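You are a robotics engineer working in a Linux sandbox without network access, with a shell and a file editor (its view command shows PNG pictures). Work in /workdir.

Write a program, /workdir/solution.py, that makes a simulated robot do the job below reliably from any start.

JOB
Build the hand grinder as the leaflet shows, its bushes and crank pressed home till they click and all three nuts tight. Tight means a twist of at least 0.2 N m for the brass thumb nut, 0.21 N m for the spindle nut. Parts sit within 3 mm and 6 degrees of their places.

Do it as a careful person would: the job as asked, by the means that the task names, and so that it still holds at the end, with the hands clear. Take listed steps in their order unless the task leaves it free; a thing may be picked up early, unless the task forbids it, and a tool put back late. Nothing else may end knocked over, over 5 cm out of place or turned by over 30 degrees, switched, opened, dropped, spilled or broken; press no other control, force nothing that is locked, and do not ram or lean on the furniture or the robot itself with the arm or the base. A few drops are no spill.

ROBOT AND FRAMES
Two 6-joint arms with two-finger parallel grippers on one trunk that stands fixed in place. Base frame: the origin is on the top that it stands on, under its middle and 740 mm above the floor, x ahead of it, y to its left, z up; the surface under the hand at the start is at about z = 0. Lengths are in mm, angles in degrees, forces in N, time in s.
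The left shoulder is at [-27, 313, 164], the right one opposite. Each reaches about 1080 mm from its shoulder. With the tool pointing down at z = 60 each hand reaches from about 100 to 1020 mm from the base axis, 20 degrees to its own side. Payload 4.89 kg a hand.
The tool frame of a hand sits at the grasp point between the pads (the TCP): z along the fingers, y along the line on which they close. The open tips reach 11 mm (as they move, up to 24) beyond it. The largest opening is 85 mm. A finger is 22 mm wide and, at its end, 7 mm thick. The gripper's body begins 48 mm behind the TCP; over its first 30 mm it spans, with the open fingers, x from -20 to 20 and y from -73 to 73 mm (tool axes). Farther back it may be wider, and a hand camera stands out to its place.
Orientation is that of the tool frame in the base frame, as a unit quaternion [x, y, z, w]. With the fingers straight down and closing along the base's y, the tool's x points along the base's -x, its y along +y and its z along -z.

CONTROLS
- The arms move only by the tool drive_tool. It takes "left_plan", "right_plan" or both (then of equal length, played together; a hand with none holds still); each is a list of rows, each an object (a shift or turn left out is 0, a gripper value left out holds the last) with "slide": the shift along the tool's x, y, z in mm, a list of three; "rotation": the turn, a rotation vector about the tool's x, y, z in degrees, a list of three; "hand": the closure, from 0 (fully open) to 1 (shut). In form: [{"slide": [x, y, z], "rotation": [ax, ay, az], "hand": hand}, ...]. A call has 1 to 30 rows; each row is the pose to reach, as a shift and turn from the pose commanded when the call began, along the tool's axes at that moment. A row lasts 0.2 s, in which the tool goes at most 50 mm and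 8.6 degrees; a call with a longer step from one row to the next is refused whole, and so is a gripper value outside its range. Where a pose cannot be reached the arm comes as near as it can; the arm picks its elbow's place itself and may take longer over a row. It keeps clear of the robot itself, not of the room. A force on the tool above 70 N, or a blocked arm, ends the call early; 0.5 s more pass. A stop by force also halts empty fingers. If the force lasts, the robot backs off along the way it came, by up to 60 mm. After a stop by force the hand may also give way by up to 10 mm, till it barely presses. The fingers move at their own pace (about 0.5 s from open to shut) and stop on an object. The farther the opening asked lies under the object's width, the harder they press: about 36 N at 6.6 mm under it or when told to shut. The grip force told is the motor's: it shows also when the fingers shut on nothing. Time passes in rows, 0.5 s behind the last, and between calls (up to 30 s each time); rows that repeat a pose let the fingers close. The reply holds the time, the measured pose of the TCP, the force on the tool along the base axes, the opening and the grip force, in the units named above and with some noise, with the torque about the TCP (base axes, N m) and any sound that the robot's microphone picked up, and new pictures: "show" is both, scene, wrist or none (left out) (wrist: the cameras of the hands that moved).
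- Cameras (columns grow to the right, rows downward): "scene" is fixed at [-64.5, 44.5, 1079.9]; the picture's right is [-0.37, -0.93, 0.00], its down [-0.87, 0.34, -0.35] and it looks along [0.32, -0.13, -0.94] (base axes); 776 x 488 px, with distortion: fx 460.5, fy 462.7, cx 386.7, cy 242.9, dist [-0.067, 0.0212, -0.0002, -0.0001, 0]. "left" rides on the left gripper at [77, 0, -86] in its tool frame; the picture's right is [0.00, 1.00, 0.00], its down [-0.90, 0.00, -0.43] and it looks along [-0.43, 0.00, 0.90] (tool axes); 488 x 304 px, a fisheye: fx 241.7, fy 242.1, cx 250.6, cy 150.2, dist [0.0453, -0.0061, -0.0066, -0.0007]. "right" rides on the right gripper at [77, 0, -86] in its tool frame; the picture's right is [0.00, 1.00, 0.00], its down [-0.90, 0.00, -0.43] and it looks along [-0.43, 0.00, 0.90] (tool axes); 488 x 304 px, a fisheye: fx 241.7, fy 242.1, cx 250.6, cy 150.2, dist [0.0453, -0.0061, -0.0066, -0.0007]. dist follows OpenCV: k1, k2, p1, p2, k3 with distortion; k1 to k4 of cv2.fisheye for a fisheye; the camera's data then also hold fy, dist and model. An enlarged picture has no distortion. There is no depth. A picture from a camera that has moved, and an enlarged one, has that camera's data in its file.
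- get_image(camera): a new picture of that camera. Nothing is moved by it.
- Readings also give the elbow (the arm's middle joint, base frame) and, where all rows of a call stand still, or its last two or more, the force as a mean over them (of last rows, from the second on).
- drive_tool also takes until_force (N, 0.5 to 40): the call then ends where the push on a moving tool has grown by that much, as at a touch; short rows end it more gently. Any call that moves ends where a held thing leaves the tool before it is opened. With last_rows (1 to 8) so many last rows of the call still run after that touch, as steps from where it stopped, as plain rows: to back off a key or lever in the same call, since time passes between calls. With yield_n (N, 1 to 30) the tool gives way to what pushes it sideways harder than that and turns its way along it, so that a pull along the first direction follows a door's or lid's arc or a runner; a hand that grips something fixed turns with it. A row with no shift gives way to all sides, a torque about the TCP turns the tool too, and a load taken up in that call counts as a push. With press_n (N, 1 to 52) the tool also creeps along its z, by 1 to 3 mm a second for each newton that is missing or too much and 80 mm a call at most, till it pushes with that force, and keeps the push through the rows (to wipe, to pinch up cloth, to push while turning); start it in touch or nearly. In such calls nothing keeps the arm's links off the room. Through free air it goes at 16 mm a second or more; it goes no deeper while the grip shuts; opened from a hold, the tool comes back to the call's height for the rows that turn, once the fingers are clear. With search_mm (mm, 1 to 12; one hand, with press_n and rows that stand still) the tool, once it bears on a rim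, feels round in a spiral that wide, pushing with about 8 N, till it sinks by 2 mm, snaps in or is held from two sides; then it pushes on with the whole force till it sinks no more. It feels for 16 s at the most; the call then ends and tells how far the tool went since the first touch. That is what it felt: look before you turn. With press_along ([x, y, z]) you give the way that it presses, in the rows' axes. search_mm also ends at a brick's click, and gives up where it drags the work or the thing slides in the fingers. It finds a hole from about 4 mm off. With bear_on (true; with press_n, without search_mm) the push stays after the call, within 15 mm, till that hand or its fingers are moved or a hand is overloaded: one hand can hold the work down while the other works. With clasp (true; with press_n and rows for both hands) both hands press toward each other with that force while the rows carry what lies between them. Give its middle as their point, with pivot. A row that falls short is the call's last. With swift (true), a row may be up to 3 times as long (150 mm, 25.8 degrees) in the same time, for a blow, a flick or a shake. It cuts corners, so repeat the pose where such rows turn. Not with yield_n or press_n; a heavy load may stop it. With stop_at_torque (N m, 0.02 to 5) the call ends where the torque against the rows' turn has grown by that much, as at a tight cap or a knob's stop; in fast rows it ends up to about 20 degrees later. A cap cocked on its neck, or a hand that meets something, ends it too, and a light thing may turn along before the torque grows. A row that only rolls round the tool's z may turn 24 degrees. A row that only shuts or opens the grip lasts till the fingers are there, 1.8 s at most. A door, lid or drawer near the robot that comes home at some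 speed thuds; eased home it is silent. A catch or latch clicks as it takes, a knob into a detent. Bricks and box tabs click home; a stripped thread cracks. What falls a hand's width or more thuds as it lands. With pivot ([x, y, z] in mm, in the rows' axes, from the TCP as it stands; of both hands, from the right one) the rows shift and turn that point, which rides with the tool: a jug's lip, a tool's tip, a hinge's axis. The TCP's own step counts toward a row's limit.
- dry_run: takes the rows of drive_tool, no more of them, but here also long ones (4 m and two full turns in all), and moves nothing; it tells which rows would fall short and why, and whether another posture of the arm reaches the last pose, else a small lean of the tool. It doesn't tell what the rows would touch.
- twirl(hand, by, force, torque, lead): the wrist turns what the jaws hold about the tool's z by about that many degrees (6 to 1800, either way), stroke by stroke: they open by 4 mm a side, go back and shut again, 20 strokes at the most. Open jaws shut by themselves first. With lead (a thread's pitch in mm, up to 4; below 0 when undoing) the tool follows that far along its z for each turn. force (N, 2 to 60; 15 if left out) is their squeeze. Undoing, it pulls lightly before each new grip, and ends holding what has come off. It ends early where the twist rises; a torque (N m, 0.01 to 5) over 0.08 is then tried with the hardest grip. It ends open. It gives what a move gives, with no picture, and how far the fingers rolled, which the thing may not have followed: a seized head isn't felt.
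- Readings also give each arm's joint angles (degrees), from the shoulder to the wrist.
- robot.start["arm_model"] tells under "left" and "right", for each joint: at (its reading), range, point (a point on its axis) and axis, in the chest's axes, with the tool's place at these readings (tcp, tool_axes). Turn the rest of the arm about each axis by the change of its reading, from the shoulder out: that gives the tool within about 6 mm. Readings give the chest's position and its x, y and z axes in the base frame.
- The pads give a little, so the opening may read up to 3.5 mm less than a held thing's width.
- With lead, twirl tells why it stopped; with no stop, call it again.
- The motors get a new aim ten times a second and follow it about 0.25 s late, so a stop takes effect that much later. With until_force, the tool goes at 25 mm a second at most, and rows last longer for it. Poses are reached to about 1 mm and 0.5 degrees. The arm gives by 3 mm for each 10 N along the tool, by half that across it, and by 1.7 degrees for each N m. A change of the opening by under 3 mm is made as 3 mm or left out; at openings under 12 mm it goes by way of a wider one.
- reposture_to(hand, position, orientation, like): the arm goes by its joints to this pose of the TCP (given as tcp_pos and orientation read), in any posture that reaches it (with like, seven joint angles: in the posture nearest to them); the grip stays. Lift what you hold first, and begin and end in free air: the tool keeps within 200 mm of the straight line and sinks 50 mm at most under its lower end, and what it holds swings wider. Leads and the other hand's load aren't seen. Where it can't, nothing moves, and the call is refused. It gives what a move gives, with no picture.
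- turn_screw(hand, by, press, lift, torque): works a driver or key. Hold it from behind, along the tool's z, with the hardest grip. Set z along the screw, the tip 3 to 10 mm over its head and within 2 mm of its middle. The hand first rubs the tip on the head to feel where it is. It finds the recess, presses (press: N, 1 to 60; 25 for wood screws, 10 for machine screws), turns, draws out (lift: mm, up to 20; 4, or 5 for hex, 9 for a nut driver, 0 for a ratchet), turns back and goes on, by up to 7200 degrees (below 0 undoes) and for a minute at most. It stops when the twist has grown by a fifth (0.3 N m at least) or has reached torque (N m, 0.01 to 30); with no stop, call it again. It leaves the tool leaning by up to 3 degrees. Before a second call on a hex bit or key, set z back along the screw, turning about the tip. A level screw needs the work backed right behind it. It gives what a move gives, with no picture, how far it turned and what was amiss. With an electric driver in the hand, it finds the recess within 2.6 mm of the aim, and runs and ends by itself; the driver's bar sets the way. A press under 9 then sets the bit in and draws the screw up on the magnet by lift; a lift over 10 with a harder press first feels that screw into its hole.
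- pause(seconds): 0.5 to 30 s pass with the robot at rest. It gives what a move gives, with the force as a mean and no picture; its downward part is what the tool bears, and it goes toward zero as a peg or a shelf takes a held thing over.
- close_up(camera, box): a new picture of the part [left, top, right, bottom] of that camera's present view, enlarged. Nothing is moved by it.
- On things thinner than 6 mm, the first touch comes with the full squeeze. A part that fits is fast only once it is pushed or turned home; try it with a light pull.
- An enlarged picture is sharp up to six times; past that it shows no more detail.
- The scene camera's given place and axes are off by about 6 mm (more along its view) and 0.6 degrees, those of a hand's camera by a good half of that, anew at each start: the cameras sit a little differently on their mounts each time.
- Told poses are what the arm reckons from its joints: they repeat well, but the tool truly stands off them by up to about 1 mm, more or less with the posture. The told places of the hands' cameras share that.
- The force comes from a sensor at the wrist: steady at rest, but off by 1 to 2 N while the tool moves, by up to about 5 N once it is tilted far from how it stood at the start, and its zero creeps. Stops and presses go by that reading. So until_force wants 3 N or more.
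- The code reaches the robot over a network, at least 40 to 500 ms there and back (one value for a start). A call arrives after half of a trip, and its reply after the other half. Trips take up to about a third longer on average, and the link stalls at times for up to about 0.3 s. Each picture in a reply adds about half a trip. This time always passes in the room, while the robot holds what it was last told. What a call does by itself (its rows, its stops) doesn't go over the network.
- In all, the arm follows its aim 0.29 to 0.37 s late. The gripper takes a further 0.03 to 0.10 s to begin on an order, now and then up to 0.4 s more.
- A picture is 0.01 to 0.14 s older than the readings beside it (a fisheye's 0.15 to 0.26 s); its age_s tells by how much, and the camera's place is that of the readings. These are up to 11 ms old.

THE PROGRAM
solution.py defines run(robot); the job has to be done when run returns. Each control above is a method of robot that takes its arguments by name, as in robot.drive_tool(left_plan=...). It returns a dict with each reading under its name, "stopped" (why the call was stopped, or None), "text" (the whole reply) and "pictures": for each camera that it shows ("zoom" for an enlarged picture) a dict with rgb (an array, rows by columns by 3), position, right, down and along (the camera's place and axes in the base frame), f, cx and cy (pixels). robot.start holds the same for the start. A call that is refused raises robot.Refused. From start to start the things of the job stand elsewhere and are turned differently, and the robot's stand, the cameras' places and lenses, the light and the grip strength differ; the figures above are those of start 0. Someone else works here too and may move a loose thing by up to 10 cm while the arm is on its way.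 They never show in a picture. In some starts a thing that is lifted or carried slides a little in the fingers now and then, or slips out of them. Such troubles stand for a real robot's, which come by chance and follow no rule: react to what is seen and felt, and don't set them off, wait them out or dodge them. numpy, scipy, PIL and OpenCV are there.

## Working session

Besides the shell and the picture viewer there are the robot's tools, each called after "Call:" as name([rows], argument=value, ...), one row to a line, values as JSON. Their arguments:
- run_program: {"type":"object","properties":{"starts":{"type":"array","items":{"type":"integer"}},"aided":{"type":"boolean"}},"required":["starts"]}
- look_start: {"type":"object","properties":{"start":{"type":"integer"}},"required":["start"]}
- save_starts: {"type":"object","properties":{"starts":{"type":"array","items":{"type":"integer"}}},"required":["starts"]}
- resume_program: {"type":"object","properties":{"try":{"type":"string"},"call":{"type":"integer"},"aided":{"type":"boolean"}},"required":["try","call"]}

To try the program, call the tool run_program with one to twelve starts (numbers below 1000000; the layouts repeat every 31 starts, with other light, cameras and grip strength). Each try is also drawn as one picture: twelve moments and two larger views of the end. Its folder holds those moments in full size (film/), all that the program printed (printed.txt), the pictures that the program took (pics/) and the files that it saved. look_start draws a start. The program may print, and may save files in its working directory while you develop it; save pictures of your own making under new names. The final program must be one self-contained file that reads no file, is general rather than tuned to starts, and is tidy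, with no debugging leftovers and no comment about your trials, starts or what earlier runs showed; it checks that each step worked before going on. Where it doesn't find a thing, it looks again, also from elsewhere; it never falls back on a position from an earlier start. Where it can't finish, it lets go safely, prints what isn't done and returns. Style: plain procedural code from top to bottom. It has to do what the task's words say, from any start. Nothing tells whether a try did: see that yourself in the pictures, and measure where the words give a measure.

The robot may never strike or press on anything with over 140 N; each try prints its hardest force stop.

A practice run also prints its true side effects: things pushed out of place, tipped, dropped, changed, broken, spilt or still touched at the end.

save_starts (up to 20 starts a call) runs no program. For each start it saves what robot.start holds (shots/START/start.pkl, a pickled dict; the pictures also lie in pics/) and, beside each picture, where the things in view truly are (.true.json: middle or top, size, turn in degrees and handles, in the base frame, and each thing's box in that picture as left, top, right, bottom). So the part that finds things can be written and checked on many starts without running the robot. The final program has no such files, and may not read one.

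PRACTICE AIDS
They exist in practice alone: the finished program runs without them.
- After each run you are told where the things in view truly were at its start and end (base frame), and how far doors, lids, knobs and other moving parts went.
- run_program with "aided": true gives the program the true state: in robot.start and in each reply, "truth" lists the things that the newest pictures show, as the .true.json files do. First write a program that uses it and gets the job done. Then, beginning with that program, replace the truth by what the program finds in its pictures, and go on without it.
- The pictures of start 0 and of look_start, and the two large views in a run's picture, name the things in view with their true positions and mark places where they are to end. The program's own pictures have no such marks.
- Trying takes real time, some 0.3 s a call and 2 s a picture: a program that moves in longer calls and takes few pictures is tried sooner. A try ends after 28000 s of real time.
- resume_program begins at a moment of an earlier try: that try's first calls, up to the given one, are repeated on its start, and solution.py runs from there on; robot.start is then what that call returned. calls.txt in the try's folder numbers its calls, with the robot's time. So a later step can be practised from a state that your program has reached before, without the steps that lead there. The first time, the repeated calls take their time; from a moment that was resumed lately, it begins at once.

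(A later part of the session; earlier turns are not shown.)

```bash
cd /workdir; cat src/52_find.py src/54_room.py
```

```text
# ------------------------------------------------------------------ telling things by colour and outline
# Hues are log ratios of red to green and of green to blue, taken against those of the bench.

HUES = {"wood": (0, 0), "brown": (0.17, 0.03), "grey": (-0.13, -0.21), "green": (-0.55, 0.02), "orange": (0.27, 0.33),
        "yellow": (0.03, 0.55), "pink": (0.2, -0.24), "red": (0.7, -0.1), "blue": (-0.5, -0.6)}
LABELS = ["hidden", *HUES, "dark", "pale"]
PASSES_FOR = {
    "grey": {"grey": 1, "dark": 1, "pale": 1}, "dark": {"dark": 1, "grey": 0.7}, "pale": {"pale": 1, "grey": 0.9},
    "green": {"green": 1, "dark": 0}, "orange": {"orange": 1, "brown": 0.1, "red": 0.3, "yellow": 0.1},
    "yellow": {"yellow": 1, "orange": 0.2, "wood": -0.6}, "pink": {"pink": 1, "red": 0.3, "pale": 0.3, "brown": 0},
    "red": {"red": 1, "orange": 0.3, "pink": 0.3, "brown": 0}, "wood": {"wood": 0.4, "brown": 0.5, "orange": 0.4},
}
WORTH = {colour: np.float32([{"hidden": 0, "wood": -1, "brown": -1, **passes}.get(label, -0.4) for label in LABELS])
         for colour, passes in PASSES_FOR.items()}
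MAIN_COLOUR = {"bed": "green", "bridge": "green", "stone": "pink", "crank": "red", "drive gear": "yellow",
               "thumb nut": "yellow", "bush": "orange"}
# The ways a part can rest: its tilt, and its turn about its own axis before that.
RESTS = {
    "bed": [(0, 0)], "bush": [(0, 0), (76, 0), (180, 0)], "pinion": [(0, 0), (98, 0)],
    "double gear": [(0, 0), (32, 0), (90, 0), (125, 0)], "drive gear": [(0, 0), (47, 0), (90, 0), (120, 0)],
    "pillar": [(0, 0), (90, 0)], "bridge": [(0, 0), (90, 90)], "flange": [(0, 0), (90, 0)],
    "thumb nut": [(0, 0), (90, 0), (180, 0)], "stone": [(0, 0), (90, 0)], "spindle nut": [(0, 0), (90, 0), (180, 0)],
    "tool rest": [(0, 0), (80, 0), (84, 90), (180, 0)],
    "crank": [(0, 0), (23, 0), (90, 87), (90, -87), (141, 180)],
}
ROUND = ("bush", "pinion", "double gear", "drive gear", "pillar", "flange", "thumb nut", "stone", "spindle nut")
RACK_TOP = 22.0


@lru_cache(maxsize=None)
def corners(half_x, half_y, corner, low, high):
    angles = (np.arange(16) + 0.5) * np.pi / 8
    out = np.c_[np.cos(angles), np.sin(angles)]
    ring = np.sign(out) * (half_x - corner, half_y - corner) + 1.01 * corner * out
    return np.vstack([at_height(ring, low), at_height(ring, high)])


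def patches(view, shape, pose):
    """The colour and the outline in the picture of each prism of a shape, the farthest first."""
    local = inverse(view["pose"]) @ pose
    height = inverse(local)[2, 3]
    found = []
    for prism in sorted(solids(shape), key=lambda prism: -abs(prism["low"] + prism["high"] - 2 * height)):
        points = apply(local, corners(*prism["half"], prism["corner"], prism["low"], prism["high"]) + (*prism["at"], 0))
        if points[:, 2].max() > 5:
            pixels = points[:, :2] / np.maximum(points[:, 2:], 5) * view["f"] + view["centre"]
            found.append((prism["colour"], cv2.convexHull(pixels.astype(np.float32))[:, 0]))
    return found


def fill(image, polygon, value, rim=0):
    polygon = np.rint(polygon * 8).astype(np.int32)
    cv2.fillConvexPoly(image, polygon, value, cv2.LINE_8, 3)
    if rim:
        cv2.polylines(image, [polygon], True, value, 2 * rim, cv2.LINE_8, 3)
    return image


def own_body(view):
    """Where the robot itself is in a view."""
    mask = np.zeros(view["rgb"].shape[:2], np.uint8)
    for shape, pose in view["blockers"]:
        for _, polygon in patches(view, shape, pose):
            fill(mask, polygon, 1, int(view["f"] / 40))
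    for *middle, radius in view["balls"]:
        if apply(inverse(view["pose"]), middle)[2] > radius + 15:
            rim = middle + (radius + 15) * BALL
            fill(mask, cv2.convexHull(project(view, rim).astype(np.float32))[:, 0], 1)
    return mask > 0


BALL = np.array([(x, y, z) for x in (-1, 0, 1) for y in (-1, 0, 1) for z in (-1, 0, 1) if x or y or z], float)
BALL /= np.linalg.norm(BALL, axis=1)[:, None]


def read_colours(view):
    """Gives each pixel of a view a label, and tells how much redder than the bench it is."""
    light = np.log(view["smooth"] + 6)
    tone = np.dstack([-np.diff(light, axis=2), light.mean(2)])
    robot, small = own_body(view), tone[2::4, 2::4]
    rows, columns = np.mgrid[2:tone.shape[0]:4, 2:tone.shape[1]:4]
    ahead = on_level(view, np.c_[columns.ravel(), rows.ravel()], 0)[:, 0].reshape(rows.shape)
    bench = np.float32((ahead > -60) & (ahead < 680) & (small[..., 2] > 3.8) & ~robot[2::4, 2::4])[..., None]
    wood = usual = np.float32([0.16, 0.25, 4.9])
    for blur in (0, 0, 0, 18, 14):
        like = bench * np.exp(-((small - wood)[..., :2] ** 2).sum(2, keepdims=True) / 0.07 ** 2)
        wood = whole = ((small * like).sum((0, 1)) + 20 * usual) / (like.sum() + 20)
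        if blur:
            wood = ((cv2.GaussianBlur(small * like, (0, 0), blur) + 0.02 * whole)
                    / (cv2.GaussianBlur(like, (0, 0), blur)[..., None] + 0.02))
    view["redness"] = (tone - whole) @ np.float32([1, 0.4, 0])
    tone -= cv2.resize(wood, tone.shape[1::-1])
    hues = np.float32(list(HUES.values()))
    label = (1 + (tone[..., :2] @ hues.T - (hues ** 2).sum(1) / 2).argmax(2)).astype(np.uint8)
    grey, plain, light = label == LABELS.index("grey"), label <= LABELS.index("brown"), tone[..., 2]
    label[grey & (light < -0.45) | plain & (light < -1.1)] = LABELS.index("dark")
    label[grey & (light > 0.15) | plain & (light > 0.45)] = LABELS.index("pale")
    label[(tone[..., 0] < -0.11) & (tone[..., 1] > 0) & (light > 0.08) & plain] = LABELS.index("yellow")
    view["label"] = label * ~robot
    return view


def explain(views, things):
    """Strikes from the views' labels what these things account for."""
    for view in views:
        for thing in things:
            far = size(bulk(thing)[0] - view["pose"][:3, 3])
            for colour, polygon in patches(view, thing["shape"], thing["pose"]):
                if (polygon.max(0) > 0).all() and (polygon.min(0) < view["left"].shape[::-1]).all():
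                    mask = fill(np.zeros_like(view["left"]), polygon, 1, int(view["slack"] * view["f"] / far) + 2) > 0
                    if colour in WORTH:
                        mask &= WORTH[colour][view["left"]] >= 0
                    view["left"][mask] = 0


def unexplained(views, things):
    """Starts each view's labels afresh, without those of these things."""
    for view in views:
        view["left"] = view["label"].copy()
    explain(views, things)


def likeness(view, shape, pose, shifts, cell):
    """For each shift of a shape, the area that the view bears out less what it denies; and the shape's area there."""
    middle = apply(pose, [*shape[0]["at"], shape[0]["high"]])
    depth = apply(inverse(view["pose"]), middle)[2]
    pixels = project(view, middle + np.vstack([np.zeros(3), np.eye(3)]))
    if depth < 40 or np.abs(pixels[0] - np.array(view["left"].shape[::-1]) / 2).max() > 0.6 * max(view["left"].shape):
        return np.zeros(len(shifts)), 1.0
    parts = patches(view, shape, pose)
    spread = np.vstack([polygon for _, polygon in parts])
    cell *= max(1, np.ptp(spread, axis=0).max() * depth / view["f"] / 110)
    scale = depth / view["f"] / cell
    moves = shifts @ (pixels[1:] - pixels[0]) * scale
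    slack = round(view["slack"] / cell)
    margin, low = int(np.abs(moves).max()) + slack + 2, np.floor(spread.min(0) * scale) - 4
    extent = (np.ceil(spread.max(0) * scale) + 5 - low).astype(int)
    colours = list(dict.fromkeys(colour for colour, _ in parts))
    drawn = np.zeros(extent[::-1], np.uint8)
    for colour, polygon in parts:
        middle = polygon.mean(0)
        inward = 0.5 / np.maximum(np.hypot(*(polygon - middle).T)[:, None], 1e-6)
        fill(drawn, polygon * scale - (polygon - middle) * inward - low, 1 + colours.index(colour))
    rim = (cv2.dilate(drawn, np.ones((7, 7))) > 0) & (cv2.dilate(drawn, np.ones((3, 3))) == 0)
    label = cv2.warpAffine(view["left"], np.c_[np.eye(2) * scale, margin - low], tuple(extent + 2 * margin),
                           flags=cv2.INTER_NEAREST)
    worth = [WORTH[colour] for colour in colours]
    layers = zip(worth + [-np.float32(np.max(worth, axis=0) > 0.6)], [drawn == 1 + k for k in range(len(worth))] + [rim])
    scores = sum(cv2.matchTemplate(values[label], np.float32(mask), cv2.TM_CCORR) for values, mask in layers)
    scores = 0.85 * cv2.dilate(scores, np.ones((2 * slack + 1,) * 2)) + 0.15 * scores
    return sample(scores, (moves + margin)[None])[0] * cell ** 2, np.count_nonzero(drawn) * cell ** 2


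@lru_cache(maxsize=None)
def shift_grid(reach, heights, step):
    steps = np.arange(-int(reach / step), int(reach / step) + 1) * step
    return np.array([(x, y, z) for z in heights for x in steps for y in steps if np.hypot(x, y) <= reach])


def compare(views, name, pose, reach, heights=(0,), cell=1.2):
    """A guess at a part, shifted to where it agrees best with the views, and how sure the best two views make it."""
    shifts = shift_grid(round(reach), heights, cell)
    scores, areas = zip(*[likeness(view, SHAPES[name], pose, shifts, cell) for view in views])
    best = sum(scores).argmax()
    shares = sorted(score[best] / area for score, area in zip(scores, areas) if score.any())
    return {"name": name, "pose": frame(shifts[best]) @ pose, "score": sum(scores)[best],
            "sure": np.mean(shares[-2:] or 0) + min(shares + [0]) / 2}


def turned_to_fit(views, guess, axes, angles, heights=(0,)):
    """Turns a guess about its middle for as long as it gets better."""
    guess = compare(views, guess["name"], guess["pose"], 4, heights)
    for angle in angles:
        middle = apply(guess["pose"], part_skin(guess["name"]).mean(0))
        for axis in axes:
            turns = [frame(middle, side * angle * np.array(axis)) @ frame(-middle) for side in (-1, 1)]
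            guess = max([guess] + [compare(views, guess["name"], turn @ guess["pose"], 4, heights) for turn in turns],
                        key=lambda guess: guess["score"])
    return guess


def resting(name, tilt, spin):
    """The pose of a part that rests on the bench in this way, with its middle over the origin."""
    pose = frame(turn=(0, tilt, 0)) @ frame(turn=(0, 0, spin))
    points = apply(pose, part_skin(name))
    return frame(-np.r_[points[:, :2].mean(0), points[:, 2].min()]) @ pose


@lru_cache(maxsize=None)
def resting_poses(name):
    """All the poses in which a part may rest over the origin, and the height of its middle in each."""
    poses = []
    for tilt, spin in RESTS[name]:
        for yaw in range(0, 360, 360 if name in ROUND and tilt % 180 == 0 else 20):
            poses.append(frame(turn=(0, 0, yaw)) @ resting(name, tilt, spin))
    return [(pose, apply(pose, part_skin(name))[:, 2].mean()) for pose in poses]


@lru_cache(maxsize=None)
def blob_areas(name):
    """The least and the greatest area that a part's blob may have."""
    areas = [cv2.contourArea(cv2.convexHull(np.float32(part_skin(name)[:, axes]))) for axes in ([0, 1], [0, 2], [1, 2])]
    return 0.3 * min(areas), 1.7 * max(areas)


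def blobs(views, colour):
    """The patches of a colour in the views, as area, view and middle, the largest first."""
    found = []
    for view in views:
        mask = cv2.morphologyEx(np.uint8(WORTH[colour][view["left"]] > 0.6), cv2.MORPH_CLOSE, np.ones((5, 5)))
        _, _, stats, middles = cv2.connectedComponentsWithStats(mask)
        pixel = apply(inverse(view["pose"]), on_level(view, middles, 20))[:, 2] / view["f"]
        found += [(area, view, middle) for area, middle in list(zip(stats[:, 4] * pixel ** 2, middles))[1:] if area > 100]
    return sorted(found, key=lambda blob: -blob[0])


def levels(spot):
    """The heights at which a part may rest at a spot."""
    tops = [max(prism["high"] for prism in thing["shape"]) for thing in named("rack") + named("bed")
            if flat_distance(thing["shape"][0], apply(inverse(thing["pose"]), spot)[:2]) < 20]
    return tuple(range(0, int(min(max(tops + [0]), 30)) + 1, 2))


def underside(name, pose):
    return apply(pose, part_skin(name))[:, 2].min()


def grounded(name, pose):
    return raised(pose, -underside(name, pose))


def merit(guess):
    """A guess's score, with a preference for upright parts."""
    return guess["score"] - 0.08 * abs(guess["score"]) * (guess["pose"][2, 2] < 0.99)


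def recognise(views, area, view, middle, names):
    """The part, and its pose, that best accounts for a blob."""
    heights = levels(on_level(view, middle, 20)[0])
    guesses = [compare([view], name, frame(on_level(view, middle, height + heights[-1] / 2)[0] * (1, 1, 0)) @ pose,
                       area ** 0.5 / 4 + 3 + heights[-1] / 4, heights[::5], 2.4)
               for name in names for pose, height in resting_poses(name)]
    guesses.sort(key=lambda guess: -guess["score"])
    if guesses[0]["sure"] < 0.25:
        return guesses[0]
    upright = [[guess for guess in guesses if guess["name"] == name and guess["pose"][2, 2] > 0.99][:2] for name in names]
    guesses = [compare(views, guess["name"], grounded(guess["name"], guess["pose"]), 14 + heights[-1] / 2, heights, 1.8)
               for guess in sum(upright, guesses[:8])]
    guesses.sort(key=merit, reverse=True)
    return max((turned_to_fit(views, guess, [UP], (10, 5, 2)) for guess in guesses[:3 if guesses[0]["sure"] > 0.2 else 1]),
               key=merit)


def find_parts(views, names, within):
    """The parts of these names that the views' labels still show, at places for which within is true."""
    found = []
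    for colour in dict.fromkeys([*MAIN_COLOUR.values(), "grey"]):
        kinds = [name for name in names if MAIN_COLOUR.get(name, "grey") == colour]
        for area, view, middle in blobs(views, colour) if kinds else ():
            fitting = [name for name in kinds if blob_areas(name)[0] < area < blob_areas(name)[1]]
            around = cv2.getRectSubPix(WORTH[colour][view["left"]], (9 + int(area ** 0.5 / 2),) * 2, tuple(middle))
            if fitting and (around > 0.6).sum() > 12 and within(on_level(view, middle, 20)[0]):
                guess = recognise(views, area, view, middle, fitting)
                thing = {**new_thing(guess["name"], guess["pose"]), "sure": guess["sure"]}
                if guess["sure"] > 0.4 and within(bulk(thing)[0]):
                    found.append(thing)
                    explain(views, [thing])
    return found


# ------------------------------------------------------------------ the bench and what else stands on it

CELL = 4.0
BENCH = np.stack(np.meshgrid(np.arange(-120, 840, CELL), np.arange(-1400, 1400, CELL), [0], indexing="ij"), -1)[:, :, 0]
LEAF = [bar(143, 214, -30, 3, "paper")]
RACK = [bar(124, 35, 0, RACK_TOP, "wood"), bar(105, 5, RACK_TOP, 36, "wood")]


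def seen_at(view, image, points):
    """What an image of a view holds at a grid of points; 0 outside it."""
    local = apply(inverse(view["pose"]), points)
    pixels = np.float32(local[..., :2] / np.maximum(local[..., 2:], 0.1) * view["f"] + view["centre"])
    return cv2.remap(image, pixels[..., 0], pixels[..., 1], cv2.INTER_NEAREST)


def votes(views, points):
    """For each of a grid of points, how many views see wood there and how many something else."""
    labels = np.array([seen_at(view, view["left"], points) for view in views])
    other = (labels > LABELS.index("brown")).sum(0)
    return (labels > 0).sum(0) - other, other


def best_rectangle(evidence, half, yaws):
    """The place on the bench where a rectangle stands out most from its surroundings, and by how much."""
    steps = np.arange(-65, 66) * CELL
    grid, best = np.stack(np.meshgrid(steps, steps, [0], indexing="ij"), -1)[:, :, 0], (-np.inf, None)
    for yaw in yaws:
        outside = flat_distance(bar(*half, 0, 0, "wood"), apply(frame(turn=(0, 0, -yaw)), grid)[..., :2])
        inside, rim = (outside < 0) & (outside > -40), (outside > 2) & (outside < 20)
        scores = cv2.filter2D(np.float32(evidence), -1, inside / inside.sum() - rim / rim.sum(),
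                              borderType=cv2.BORDER_CONSTANT)
        if scores.max() > best[0]:
            best = scores.max(), frame(BENCH.reshape(-1, 3)[scores.argmax()], (0, 0, yaw))
    return best


def find_wall(views):
    """How far ahead the bench ends at the wall: the sharpest change of colour that runs all along it."""
    strip = BENCH[BENCH[:, 0, 0] > 640]
    change, count = 0, 50
    for view in views:
        light = np.log(seen_at(view, view["smooth"], strip) + 20)
        seen = seen_at(view, view["label"], strip) > 0
        seen = seen[2:] & seen[:-2]
        change += (np.minimum(np.linalg.norm(light[2:] - light[:-2], axis=2), 0.4) * seen).sum(1)
        count += seen.sum(1)
    peaks, sizes = find_peaks(change / count, prominence=0.01)
    return strip[1 + peaks[sizes["prominences"].argmax()], 0, 0] if len(peaks) else 690.0


def find_leaflet(views, middle):
    wood, other = votes(views, BENCH)
    covered = np.where(other > 2 * wood, 1, -np.sign(wood)) * (np.abs(BENCH[..., 1] - middle) < 550)
    score, pose = best_rectangle(covered, (97, 210), np.arange(-30, 30.1, 1.5))
    return [new_thing("leaflet", pose @ frame((48 * side, 0, 132), (0, 70 * side, 0)), LEAF)
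            for side in (-1, 1) if score > 0.6]


def find_racks(views, middle):
    top = BENCH + (0, 0, RACK_TOP)
    plain = [np.isin(seen_at(view, view["label"], top), (1, 2)) for view in views]
    redness = sum(seen_at(view, view["redness"], top) * seen for view, seen in zip(views, plain)) / (sum(plain) + 0.5)
    redness = np.clip(redness, -0.05, 0.12) * (np.abs(BENCH[..., 1] - middle) < 720) * (np.abs(BENCH[..., 0] - 350) < 310)
    racks = []
    for _ in range(2):
        yaw = heading(best_rectangle(redness, (120, 33), range(0, 180, 6))[1][:2, 0])
        score, pose = best_rectangle(redness, (120, 33), yaw + np.arange(-4, 4.1))
        racks += [new_thing("rack", pose, RACK)] * bool(score > 0.025)
        redness[flat_distance(RACK[0], apply(inverse(pose), BENCH)[..., :2]) < 15] = 0
    return racks


def find_clutter(views, within):
    """Boxes round whatever the views show on the bench that isn't accounted for."""
    grid = BENCH[::2, ::2]
    heights, filled = np.zeros(grid.shape[:2]), within(grid)
    for z in range(4, 280, 12):
        wood, other = votes(views, grid + (0, 0, z))
        filled = filled & (other > 3 * wood) & (other > (z > 100))
        filled = cv2.morphologyEx(np.uint8(filled), cv2.MORPH_OPEN, np.ones((2, 2) if z > 4 else (3, 3))) > 0
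        heights[filled] = z + 10
    count, labels = cv2.connectedComponents(np.uint8(heights > 0))
    boxes = []
    for patch in (labels == k for k in range(1, count)):
        middle, sides, yaw = cv2.minAreaRect(np.float32(grid[patch][:, :2] - CELL))
        box = bar(*np.divide(sides, 2) + 2 * CELL, 0, np.percentile(heights[patch], 85), "paper", corner=min(sides) / 4)
        boxes.append(new_thing("clutter", frame((*middle, 0), (0, 0, yaw)), [box]))
    return boxes
```

```bash
cd /workdir; cat src/56_watch.py src/60_grasp.py
```

```text
# ------------------------------------------------------------------ keeping track of the bench

SPREAD = 680.0  # the parts of the job lie no farther than this to either side of the bed


def forget(thing):
    THINGS[:] = [other for other in THINGS if other is not thing]


def known(*but):
    """The things whose looks are known, without these."""
    return [thing for thing in standing(*but) if thing["name"] in (*SHAPES, "leaflet")]


def is_calibrated(hand):
    return ARMS[hand]["slack"] < 2


def open_bench(points, spread=SPREAD):
    """Which points lie over the open bench, within this spread of the bed."""
    flat = np.reshape(points, (-1, 3)) * (1, 1, 0)
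    free = (flat[:, 0] > -40) & (distance(MAST["shape"], flat + 10 * UP) > 15)
    for hand in SIDE:
        free &= np.linalg.norm(flat - foot(hand), axis=1) > 75
    for wall in named("wall"):
        free &= flat[:, 0] < wall["pose"][0, 3] - 12
    for bed in named("bed"):
        free &= np.abs(flat[:, 1] - bed["pose"][1, 3]) < spread
    for leaf in named("leaflet"):
        for z in range(0, 270, 30):
            free &= distance(leaf["shape"], apply(inverse(leaf["pose"]), flat + z * UP)) > 8
    return free.reshape(np.shape(points)[:-1])


def bench_points(middle, radius, step):
    points = shift_grid(radius, (10,), step) + (*middle[:2], 0)
    return points[open_bench(points)]


def would_see(hand, tool, other, points, far):
    """Which points a hand's camera would see from a pose."""
    camera, balls = tool @ CAMERA_MOUNT, body(hand, tool, other)
    x, y, z = apply(inverse(camera), points).T
    seen = (np.abs(x) < 0.7 * z) & (y > -0.7 * z) & (y < 0.08 * z) & (x ** 2 + y ** 2 + z ** 2 < (1.35 * far) ** 2)
    rays, middles = points[seen] - camera[:3, 3], balls[:, :3] - camera[:3, 3]
    lengths = np.linalg.norm(rays, axis=1)
    ahead = middles @ rays.T / lengths
    aside = (middles ** 2).sum(1)[:, None] - ahead ** 2 + (ahead - np.clip(ahead, 0, lengths)) ** 2
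    seen[seen] = (aside > (balls[:, 3:] + 15) ** 2).all(0)
    return seen


def shows(view, points, far=np.inf):
    """Which points a view shows from no more than about this far."""
    near = np.linalg.norm(points - view["pose"][:3, 3], axis=1) < 1.4 * far
    return near & (seen_at(view, view["label"], points[None])[0] > 0)


def watch(robot, points, far, views=(), least=1, fixed=None):
    """More views, till each point is shown from two sides or no view adds so many points at least.

    With fixed, only that hand looks, and its arm doesn't swing.
    """
    views, tries = list(views), np.full(len(points), 3)
    near, hands = cdist(points, points) < far / 3, [fixed] if fixed else list(SIDE)
    swing = posture(hands[0], ARMS[hands[0]]["aim"])[0]
    while True:
        shown = [(view["pose"][:3, 3], shows(view, points, far)) for view in views]
        owed = sum((seen for _, seen in shown), np.zeros(len(points))) < 2
        wanted = owed & (tries > 0)
        counts = wanted * near[:, wanted].sum(1)
        if not (counts >= least).any():
            return views
        away = cdist(points, [ARMS[hand]["aim"][:3, 3] for hand in hands]).min(1)
        group = near[(counts * (counts >= least) / (away + far)).argmax()] & wanted
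        spot, tries = points[group].mean(0), tries - group
        for hand in sorted(hands, key=lambda hand: size(spot - foot(hand)) + 300 * (not is_calibrated(hand))):
            other = ARMS[OTHER[hand]]["aim"] if fixed else parking(OTHER[hand], [spot])[0]
            options = []
            for more, yaw, slant in product((1, 1.2), range(0, 360, 30), (-30, -15, 15, 30, 45)):
                tool = viewpoint(spot, far * more, yaw, slant, 14)
                if fixed and abs(posture(hand, tool)[0] - swing) > 10:
                    continue
                gained = owed & would_see(hand, tool, other, points, far)
                for eye, seen in shown:
                    gained &= ~seen | (size(eye - (tool @ CAMERA_MOUNT)[:3, 3]) > 0.55 * far * more)
                if gained[group].mean() > 0.5:
                    options.append((gained.sum() / (effort(hand, tool) + 30 * more), tool))
            options.sort(key=lambda option: -option[0])
            if options and not fixed:
                make_way(robot, hand, [spot])
            if go_to_one(robot, hand, [tool for _, tool in options]):
                middle = points.mean(0)
                radius = np.linalg.norm(points - middle, axis=1).max() + 30
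                views.append(read_colours(look(robot, hand, middle if radius < 0.6 * far else None, radius)))
                break
        else:
            tries[group] = 0


def take_stock(views, middle, radius):
    """Brings the list of things up to what the views show round a spot; gives the parts that are new."""
    def within(points):
        return np.linalg.norm((points - middle)[..., :2], axis=-1) < radius

    unexplained(views, [])
    for thing in standing():
        centre = bulk(thing)[0]
        if thing["name"] in SEATS and within(centre) and any(shows(view, centre[None]) for view in views):
            if compare(views, thing["name"], thing["pose"], 4)["sure"] < 0.3:
                forget(thing)
    unexplained(views, known())
    parts = find_parts(views, list(dict.fromkeys(name for name, _ in TO_DO)), lambda at: within(at) and open_bench(at))
    for box in named("clutter"):
        wood, other = votes(views, (box["pose"][:3, 3] + 5 * UP)[None, None])
        if wood > 1 + other or any(size((bulk(box)[0] - bulk(part)[0])[:2]) < 20 for part in parts):
            forget(box)
    explain(views, named("clutter"))
    THINGS.extend(parts + find_clutter(views, lambda at: within(at) & open_bench(at, 1200)))
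    return parts


def restock(robot, middle, radius):
    """Looks at the bench round a spot again; gives the parts that are new."""
    far = min(220 + radius / 2, 380)
    views = watch(robot, bench_points(middle, radius, far / 10), far, least=2)
    return take_stock(views, middle, radius + 20) if views else []


def find_bed(views):
    """The bed as the views show it, or None."""
    unexplained(views, named("leaflet"))
    beds = [thing for thing in find_parts(views, ["bed", "bridge"], lambda at: 0 < at[0] < 650) if thing["name"] == "bed"]
    return max(beds, key=lambda bed: bed["sure"], default=None)


def survey(robot):
    """Looks the whole bench over, calibrates the cameras on the bed and finds all that stands there."""
    unknown = new_thing("unknown", frame(), [bar(300, 2000, 0, 275, "paper", 630)])
    wall = new_thing("wall", frame((690, 0, 0)), [bar(100, 2000, 0, 1500, "paper", 58)])
    THINGS.extend([unknown, wall])
    views = [read_colours(look(robot, hand)) for hand in SIDE]
    for hand in SIDE:
        views = watch(robot, bench_points(foot(hand), 240, 40), 460, views, 12, fixed=hand)
    unexplained(views, [])
    THINGS.extend(find_parts(views, ["pinion"], lambda at: min(size(at - foot(hand)) for hand in SIDE) < 280))
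    for radius in (600, 1100):
        views = watch(robot, bench_points((250, 0), radius, 50), 460, views, 8)
        bed = find_bed(views)
        if bed and bed["sure"] > 0.6:
            break
    if not bed:
        raise Trouble("the bed isn't found")
    THINGS.append(bed)
    middle = bed["pose"][:3, 3]
    views = watch(robot, bench_points(middle, 900, 50), 460, views, 4)
    unexplained(views, [])
    unknown.pop("ball")
    unknown["shape"] = [bar(half, 1000, 0, high, "paper", 1060 - half, middle[1] + side * (SPREAD + 1020))
                        for half, high in ((300, 275), (450, 90)) for side in (-1, 1)]
    wall["pose"] = frame((find_wall(views), 0, 0))
    THINGS.extend(find_leaflet(views, middle[1]))
    for hand in sorted(SIDE, key=lambda hand: size(middle - foot(hand))):
        if size(middle - foot(hand)) < 850:
            make_way(robot, hand, [middle])
            calibrate(robot, hand, bed)
    for view in views:
        view.update(pose=view["tool"] @ ARMS[view["hand"]]["mount"], slack=ARMS[view["hand"]]["slack"] + 0.5)
    THINGS.extend(find_racks(views, middle[1]))
    take_stock(views, middle, 1300)


def confirm(views, part):
    """Finds how a part lies in close views, by outline and then by edges; tells whether they bear it out."""
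    name, middle, best = part["name"], apply(part["pose"], part_skin(part["name"]).mean(0)), (-np.inf,)
    heights, guesses = levels(middle), {}
    unexplained(views, known(part))
    for pose, _ in resting_poses(name):
        guess = compare(views, name, frame(middle * (1, 1, 0)) @ pose, 20, heights, 1.8)
        rest = tuple(np.round(pose[2, :3], 2))
        guesses[rest] = max(guesses.get(rest, guess), guess, key=merit)
    guesses = [*sorted(guesses.values(), key=merit, reverse=True)[:2], compare(views, name, part["pose"], 6)]
    for guess in guesses:
        level = abs(guess["pose"][2, 2]) > 0.999
        if not (level and name in ROUND):
            guess = turned_to_fit(views, guess, [UP] if level else np.eye(3), (10, 5, 2))
        part["pose"], low = guess["pose"], underside(name, guess["pose"])
        firm = [z for z in (0, RACK_TOP) if level and abs(low - z) < 2.5]
        part["pose"] = raised(part["pose"], firm[0] - low if firm else 0)
        give = (4, 4, 0.1, 0.01, 0.01) if firm else (4, 4, 4, 1, 1) if level else (4, 4, 4, 4, 4)
        agreed = measure(views, part, 2, (*give, 0.01 if level and name in ROUND else 4))
        sure = compare(views, name, part["pose"], 2)["sure"]
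        best = max(best, (agreed + sure / 2, agreed, sure, part["pose"]), key=lambda fitted: fitted[0])
        if agreed > 0.75 and sure > 0.6:
            break
    _, agreed, part["sure"], part["pose"] = best
    return agreed > 0.45 and part["sure"] > 0.35 or agreed > 0.66


def inspect(robot, part):
    """Looks closely at what is taken for a part; gives the part that really is there, or None."""
    middle, radius = bulk(part)
    views = watch(robot, apply(part["pose"], part_skin(part["name"])[::17]), 160 + radius, least=3)
    if not views:
        part["name"] = "clutter"
        return None
    if confirm(views, part):
        return part
    forget(part)
    found = None
    for other in take_stock(views, middle, radius + 15):
        if confirm(views, other):
            found = other if other["name"] == part["name"] else found
        else:
            other["name"] = "clutter"
    if not any(size((bulk(thing)[0] - middle)[:2]) < 25 for thing in THINGS):
        restock(robot, middle, 130)
    return found


def fetch(robot, name):
    """A loose part of this name, closely measured: one that is surely seen, and the nearest to the bed."""
    middle = named("bed")[0]["pose"][:3, 3]
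    for last in (False, False, True):
        for _ in range(5):
            parts = sorted(named(name), key=lambda part: size(bulk(part)[0] - middle) + 3000 * max(0.7 - part["sure"], 0))
            part = parts and inspect(robot, parts[0])
            if part:
                return part
        if not last:
            restock(robot, middle, 900)
    raise Trouble(f"no {name} is found")


# ------------------------------------------------------------------ planning grips
# A hold is a stretch of a part that the pads may close on, at a place along the part's x. Its floor is
# how low the fingers may come, and its turns are those that the hand may have about it.

ANY = tuple(range(0, 360, 15))


def hold(floor, low, high, width, cost=0.0, x=0.0, turns=(0,)):
    return {"floor": floor, "low": low, "high": high, "width": width, "cost": cost, "x": x, "turns": turns}


HOLDS = {
    "bush": [hold(14.8, 14.4, 22, 22.6)],
    "pinion": [hold(63, 62, 110, 8), hold(31, 29.5, 49.6, 20, 5)],
    "double gear": [hold(50, 49.6, 66.5, 14), hold(29, 28, 42, 30, 40)],
    "drive gear": [hold(51, 49.6, 77, 14)],
    "pillar": [hold(30, 0, 56, 18), hold(18, 0, 56, 18, 5)],
    "bridge": [hold(1.2, 0, 9.8, 32, turns=(0, 180))],
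    "flange": [hold(1.2, 0.5, 7.5, 34)],
    "thumb nut": [hold(4, 3.4, 14, 26.6)],
    "stone": [hold(4, 0.5, 15.6, 56)],
    "tool rest": [hold(72, 75.2, 83.8, 40, turns=(90, 270)), hold(72, 75.2, 83.8, 24, 10, turns=(0, 180)),
                  hold(50, 0, 75, 9, 20, turns=(0, 180)), hold(50, 0, 75, 14, 20, turns=(90, 270))],
    "crank": [hold(6, 0, 20.8, 22, turns=(0, 180)), hold(34, 32, 50, 18, 20, 40, ANY)],
    "spindle nut": [hold(3.5, 3.4, 15, 30.6)],
}
REVERSIBLE = ("pillar", "flange", "stone", "bridge")
PITCHES = (0, 12, 25, 38, 50, 62, 76, 90, 118, 130, 142, 180)


def top_of(name):
    return max(prism["high"] for prism in SHAPES[name])


def upside_down(name):
    return frame((0, 0, top_of(name)), (180, 0, 0))


def grip_pose(floor, width, pitch, beyond=11.0):
    """The tool's pose on an upright axis, with the finger tips down to the floor and so far beyond the axis."""
    side = np.sign(pitch) * (11 * np.cos(np.radians(pitch)) - beyond)
    return (pointing_down((side, 0, floor + 11 * abs(np.sin(np.radians(pitch)))), 0, pitch)
            @ frame((0, 0, -tip_reach(width))))


def backed(tool, far):
    return tool @ frame((0, 0, -far))


@lru_cache(maxsize=None)
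def grips(name, pitch):
    """The ways to hold a part with the tool at this angle to its axis: cost, pose, width and way of approach."""
    found, alone = [], [new_thing(name, np.eye(4))]
    for grip, beyond in product(HOLDS[name], (11,) if pitch % 180 == 0 else (17, 14, 11, 7.5, 5)):
        width, pose = grip["width"], grip_pose(grip["floor"], grip["width"], pitch, beyond)
        if abs(pitch) > 90:
            floor = top_of(name) - grip["high"] + 1.2
            pose = upside_down(name) @ grip_pose(floor, width, np.sign(pitch) * 180 - pitch, beyond)
        axis = np.arange(grip["low"], grip["high"], 0.5)[:, None] * UP
        on_pad = [apply(inverse(pose), axis + (error, 0, 0)) - (0, 0, tip_reach(width) - 18.5) for error in (-1.5, 1.5)]
        touch = min(np.all(np.abs(points) < (10.5, 1, 18), axis=1).sum() / 2 for points in on_pad)
        for turn in grip["turns"] if touch >= 3 else ():
            tool, back = frame((grip["x"], 0, 0), (0, 0, turn)) @ pose, 0
            room = room_at(hand_points(tool, width + 2), 0, alone)
            while 0.4 < room < 20:
                back += 8
                room = room_at(hand_points(backed(tool, back), width + 12), 0, alone)
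            found += [(grip["cost"] + 80 / touch, tool, width, back)] * bool(room >= 20)
    return sorted(found, key=lambda grip: grip[0])


def stance_cost(hand, tool, gap, things, other=None):
    """How bad a pose is for the hand; infinite where it has no room."""
    points = hand_points(tool, gap)
    room = room_at(points, 0, things) if points[:, 2].min() > 0.5 else 0
    free = arm_room(hand, tool, other) if room > 0.3 else -1
    return np.inf if free < 0 else 150 / (room + 2) + 150 / (free + 8) + abs(posture(hand, tool)[5]) / 40


def ranked(hand, tools, gap, things, back, rise, other=None):
    """Costs and numbers of the poses that the hand can come to along its z and from above, the best first."""
    for cost, k in sorted((stance_cost(hand, tool, gap, things, other), k) for k, tool in enumerate(tools)):
        ways = [backed(tools[k], back / 2), backed(tools[k], back), raised(tools[k], rise / 2), raised(tools[k], rise)]
        if cost < np.inf and all(stance_cost(hand, tool, gap, things, other) < np.inf for tool in ways):
            yield cost, k


def tilt_of(pose):
    return float(np.degrees(np.arccos(np.clip(pose[2, 2], -1, 1))))


def plan_move(part, seats, rise, spoilt):
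    """The best hand and grip, of those not spoilt, to bring a part to one of the seats; None if there is none."""
    name, things, best = part["name"], standing(part), {"cost": np.inf}
    spots = [part["pose"][:3, 3], seats[0][:3, 3]]
    others = {hand: parking(OTHER[hand], spots)[0] for hand in SIDE}
    poses = [part["pose"]]
    if name in REVERSIBLE:
        poses = [pose for pose in (part["pose"], part["pose"] @ upside_down(name)) if pose[2, 2] > -0.2]
    options = []
    for pose, hand, pitch in product(poses, SIDE, sorted({*PITCHES, *np.negative(PITCHES[1:-1])})):
        leans = np.abs(abs(pitch) - np.array([tilt_of(pose), tilt_of(seats[0])]))
        cost = (leans / 2 + leans ** 2 / 100).sum() + size(spots[0] - foot(hand)) / 60
        cost += 40 * (not is_calibrated(hand)) + 20 * sum(hand == used for used, _ in spoilt)
        if leans.max() < 91 and max(size(spot - foot(hand)) for spot in spots) < 1100:
            options.append((cost, pose, hand, pitch))
    for bound, pose, hand, pitch in sorted(options, key=lambda option: option[0]):
        for cost, grip, width, back in grips(name, pitch):
            if bound + cost + 12 > best["cost"]:
                break
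            turns = heading(pose[2, :2]) + np.array(ANY) if name in ROUND else (0,)
            tools = [tool for tool in (pose @ frame(turn=(0, 0, turn)) @ grip for turn in turns)
                     if abs(tool[2, 1]) < 0.2 and tool[2, 2] < 0.1
                     and not any(hand == used and max(apart(tool, tried)) < 20 for used, tried in spoilt)]
            for taking, k in islice(ranked(hand, tools, width + 12, things, back, 50, others[hand]), 1):
                grip = inverse(pose) @ tools[k]
                ways = ranked(hand, [seat @ grip for seat in seats], width + 7, things, back, rise, others[hand])
                cost += bound + taking + next(ways, [np.inf])[0]
                if cost < best["cost"]:
                    best = {"cost": cost, "hand": hand, "pose": pose, "grip": grip, "width": width, "back": back,
                            "seats": seats}
    return best if best["cost"] < np.inf else None


def free_places(part, rest):
    """Poses for a part that rests this way, on free spots of the bench near the bed and between the arms."""
    middle, things = named("bed")[0]["pose"][:3, 3], standing(part)
    radius = np.hypot(*apply(rest, part_skin(part["name"]))[:, :2].T).max()
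    spots = [spot * (1, 1, 0) for spot in bench_points(middle, 420, 30)
             if spot[0] > 120 and min(size(spot - foot(hand)) for hand in SIDE) > 270]

    def cost(spot):
        room = room_at(spot[None] + np.array([[5], [60]]) * UP, radius + 15, things)
        return np.inf if room < 0 else size(spot - middle) / 2 + max(size(spot - foot(hand)) for hand in SIDE) / 3 - 4 * room

    chosen = []
    for value, spot in sorted(((cost(spot), spot) for spot in spots), key=lambda pair: pair[0]):
        if value < np.inf and len(chosen) < 4 and all(size(spot - other) > 100 for other in chosen):
            chosen.append(spot)
    return [frame(spot, (0, 0, yaw)) @ rest for spot in chosen for yaw in range(0, 360, 30)]


def plan_relay(part, spoilt):
    """A plan that brings a part to a better place on the bench: upright, or else on its side."""
    name = part["name"]
    for tilt, spin in RESTS[name][:1 if part["pose"][2, 2] > -0.5 else 2]:
        places = free_places(part, resting(name, tilt, spin))
        plan = places and plan_move(part, places, 30, spoilt)
        if plan:
            return plan
    return None
```

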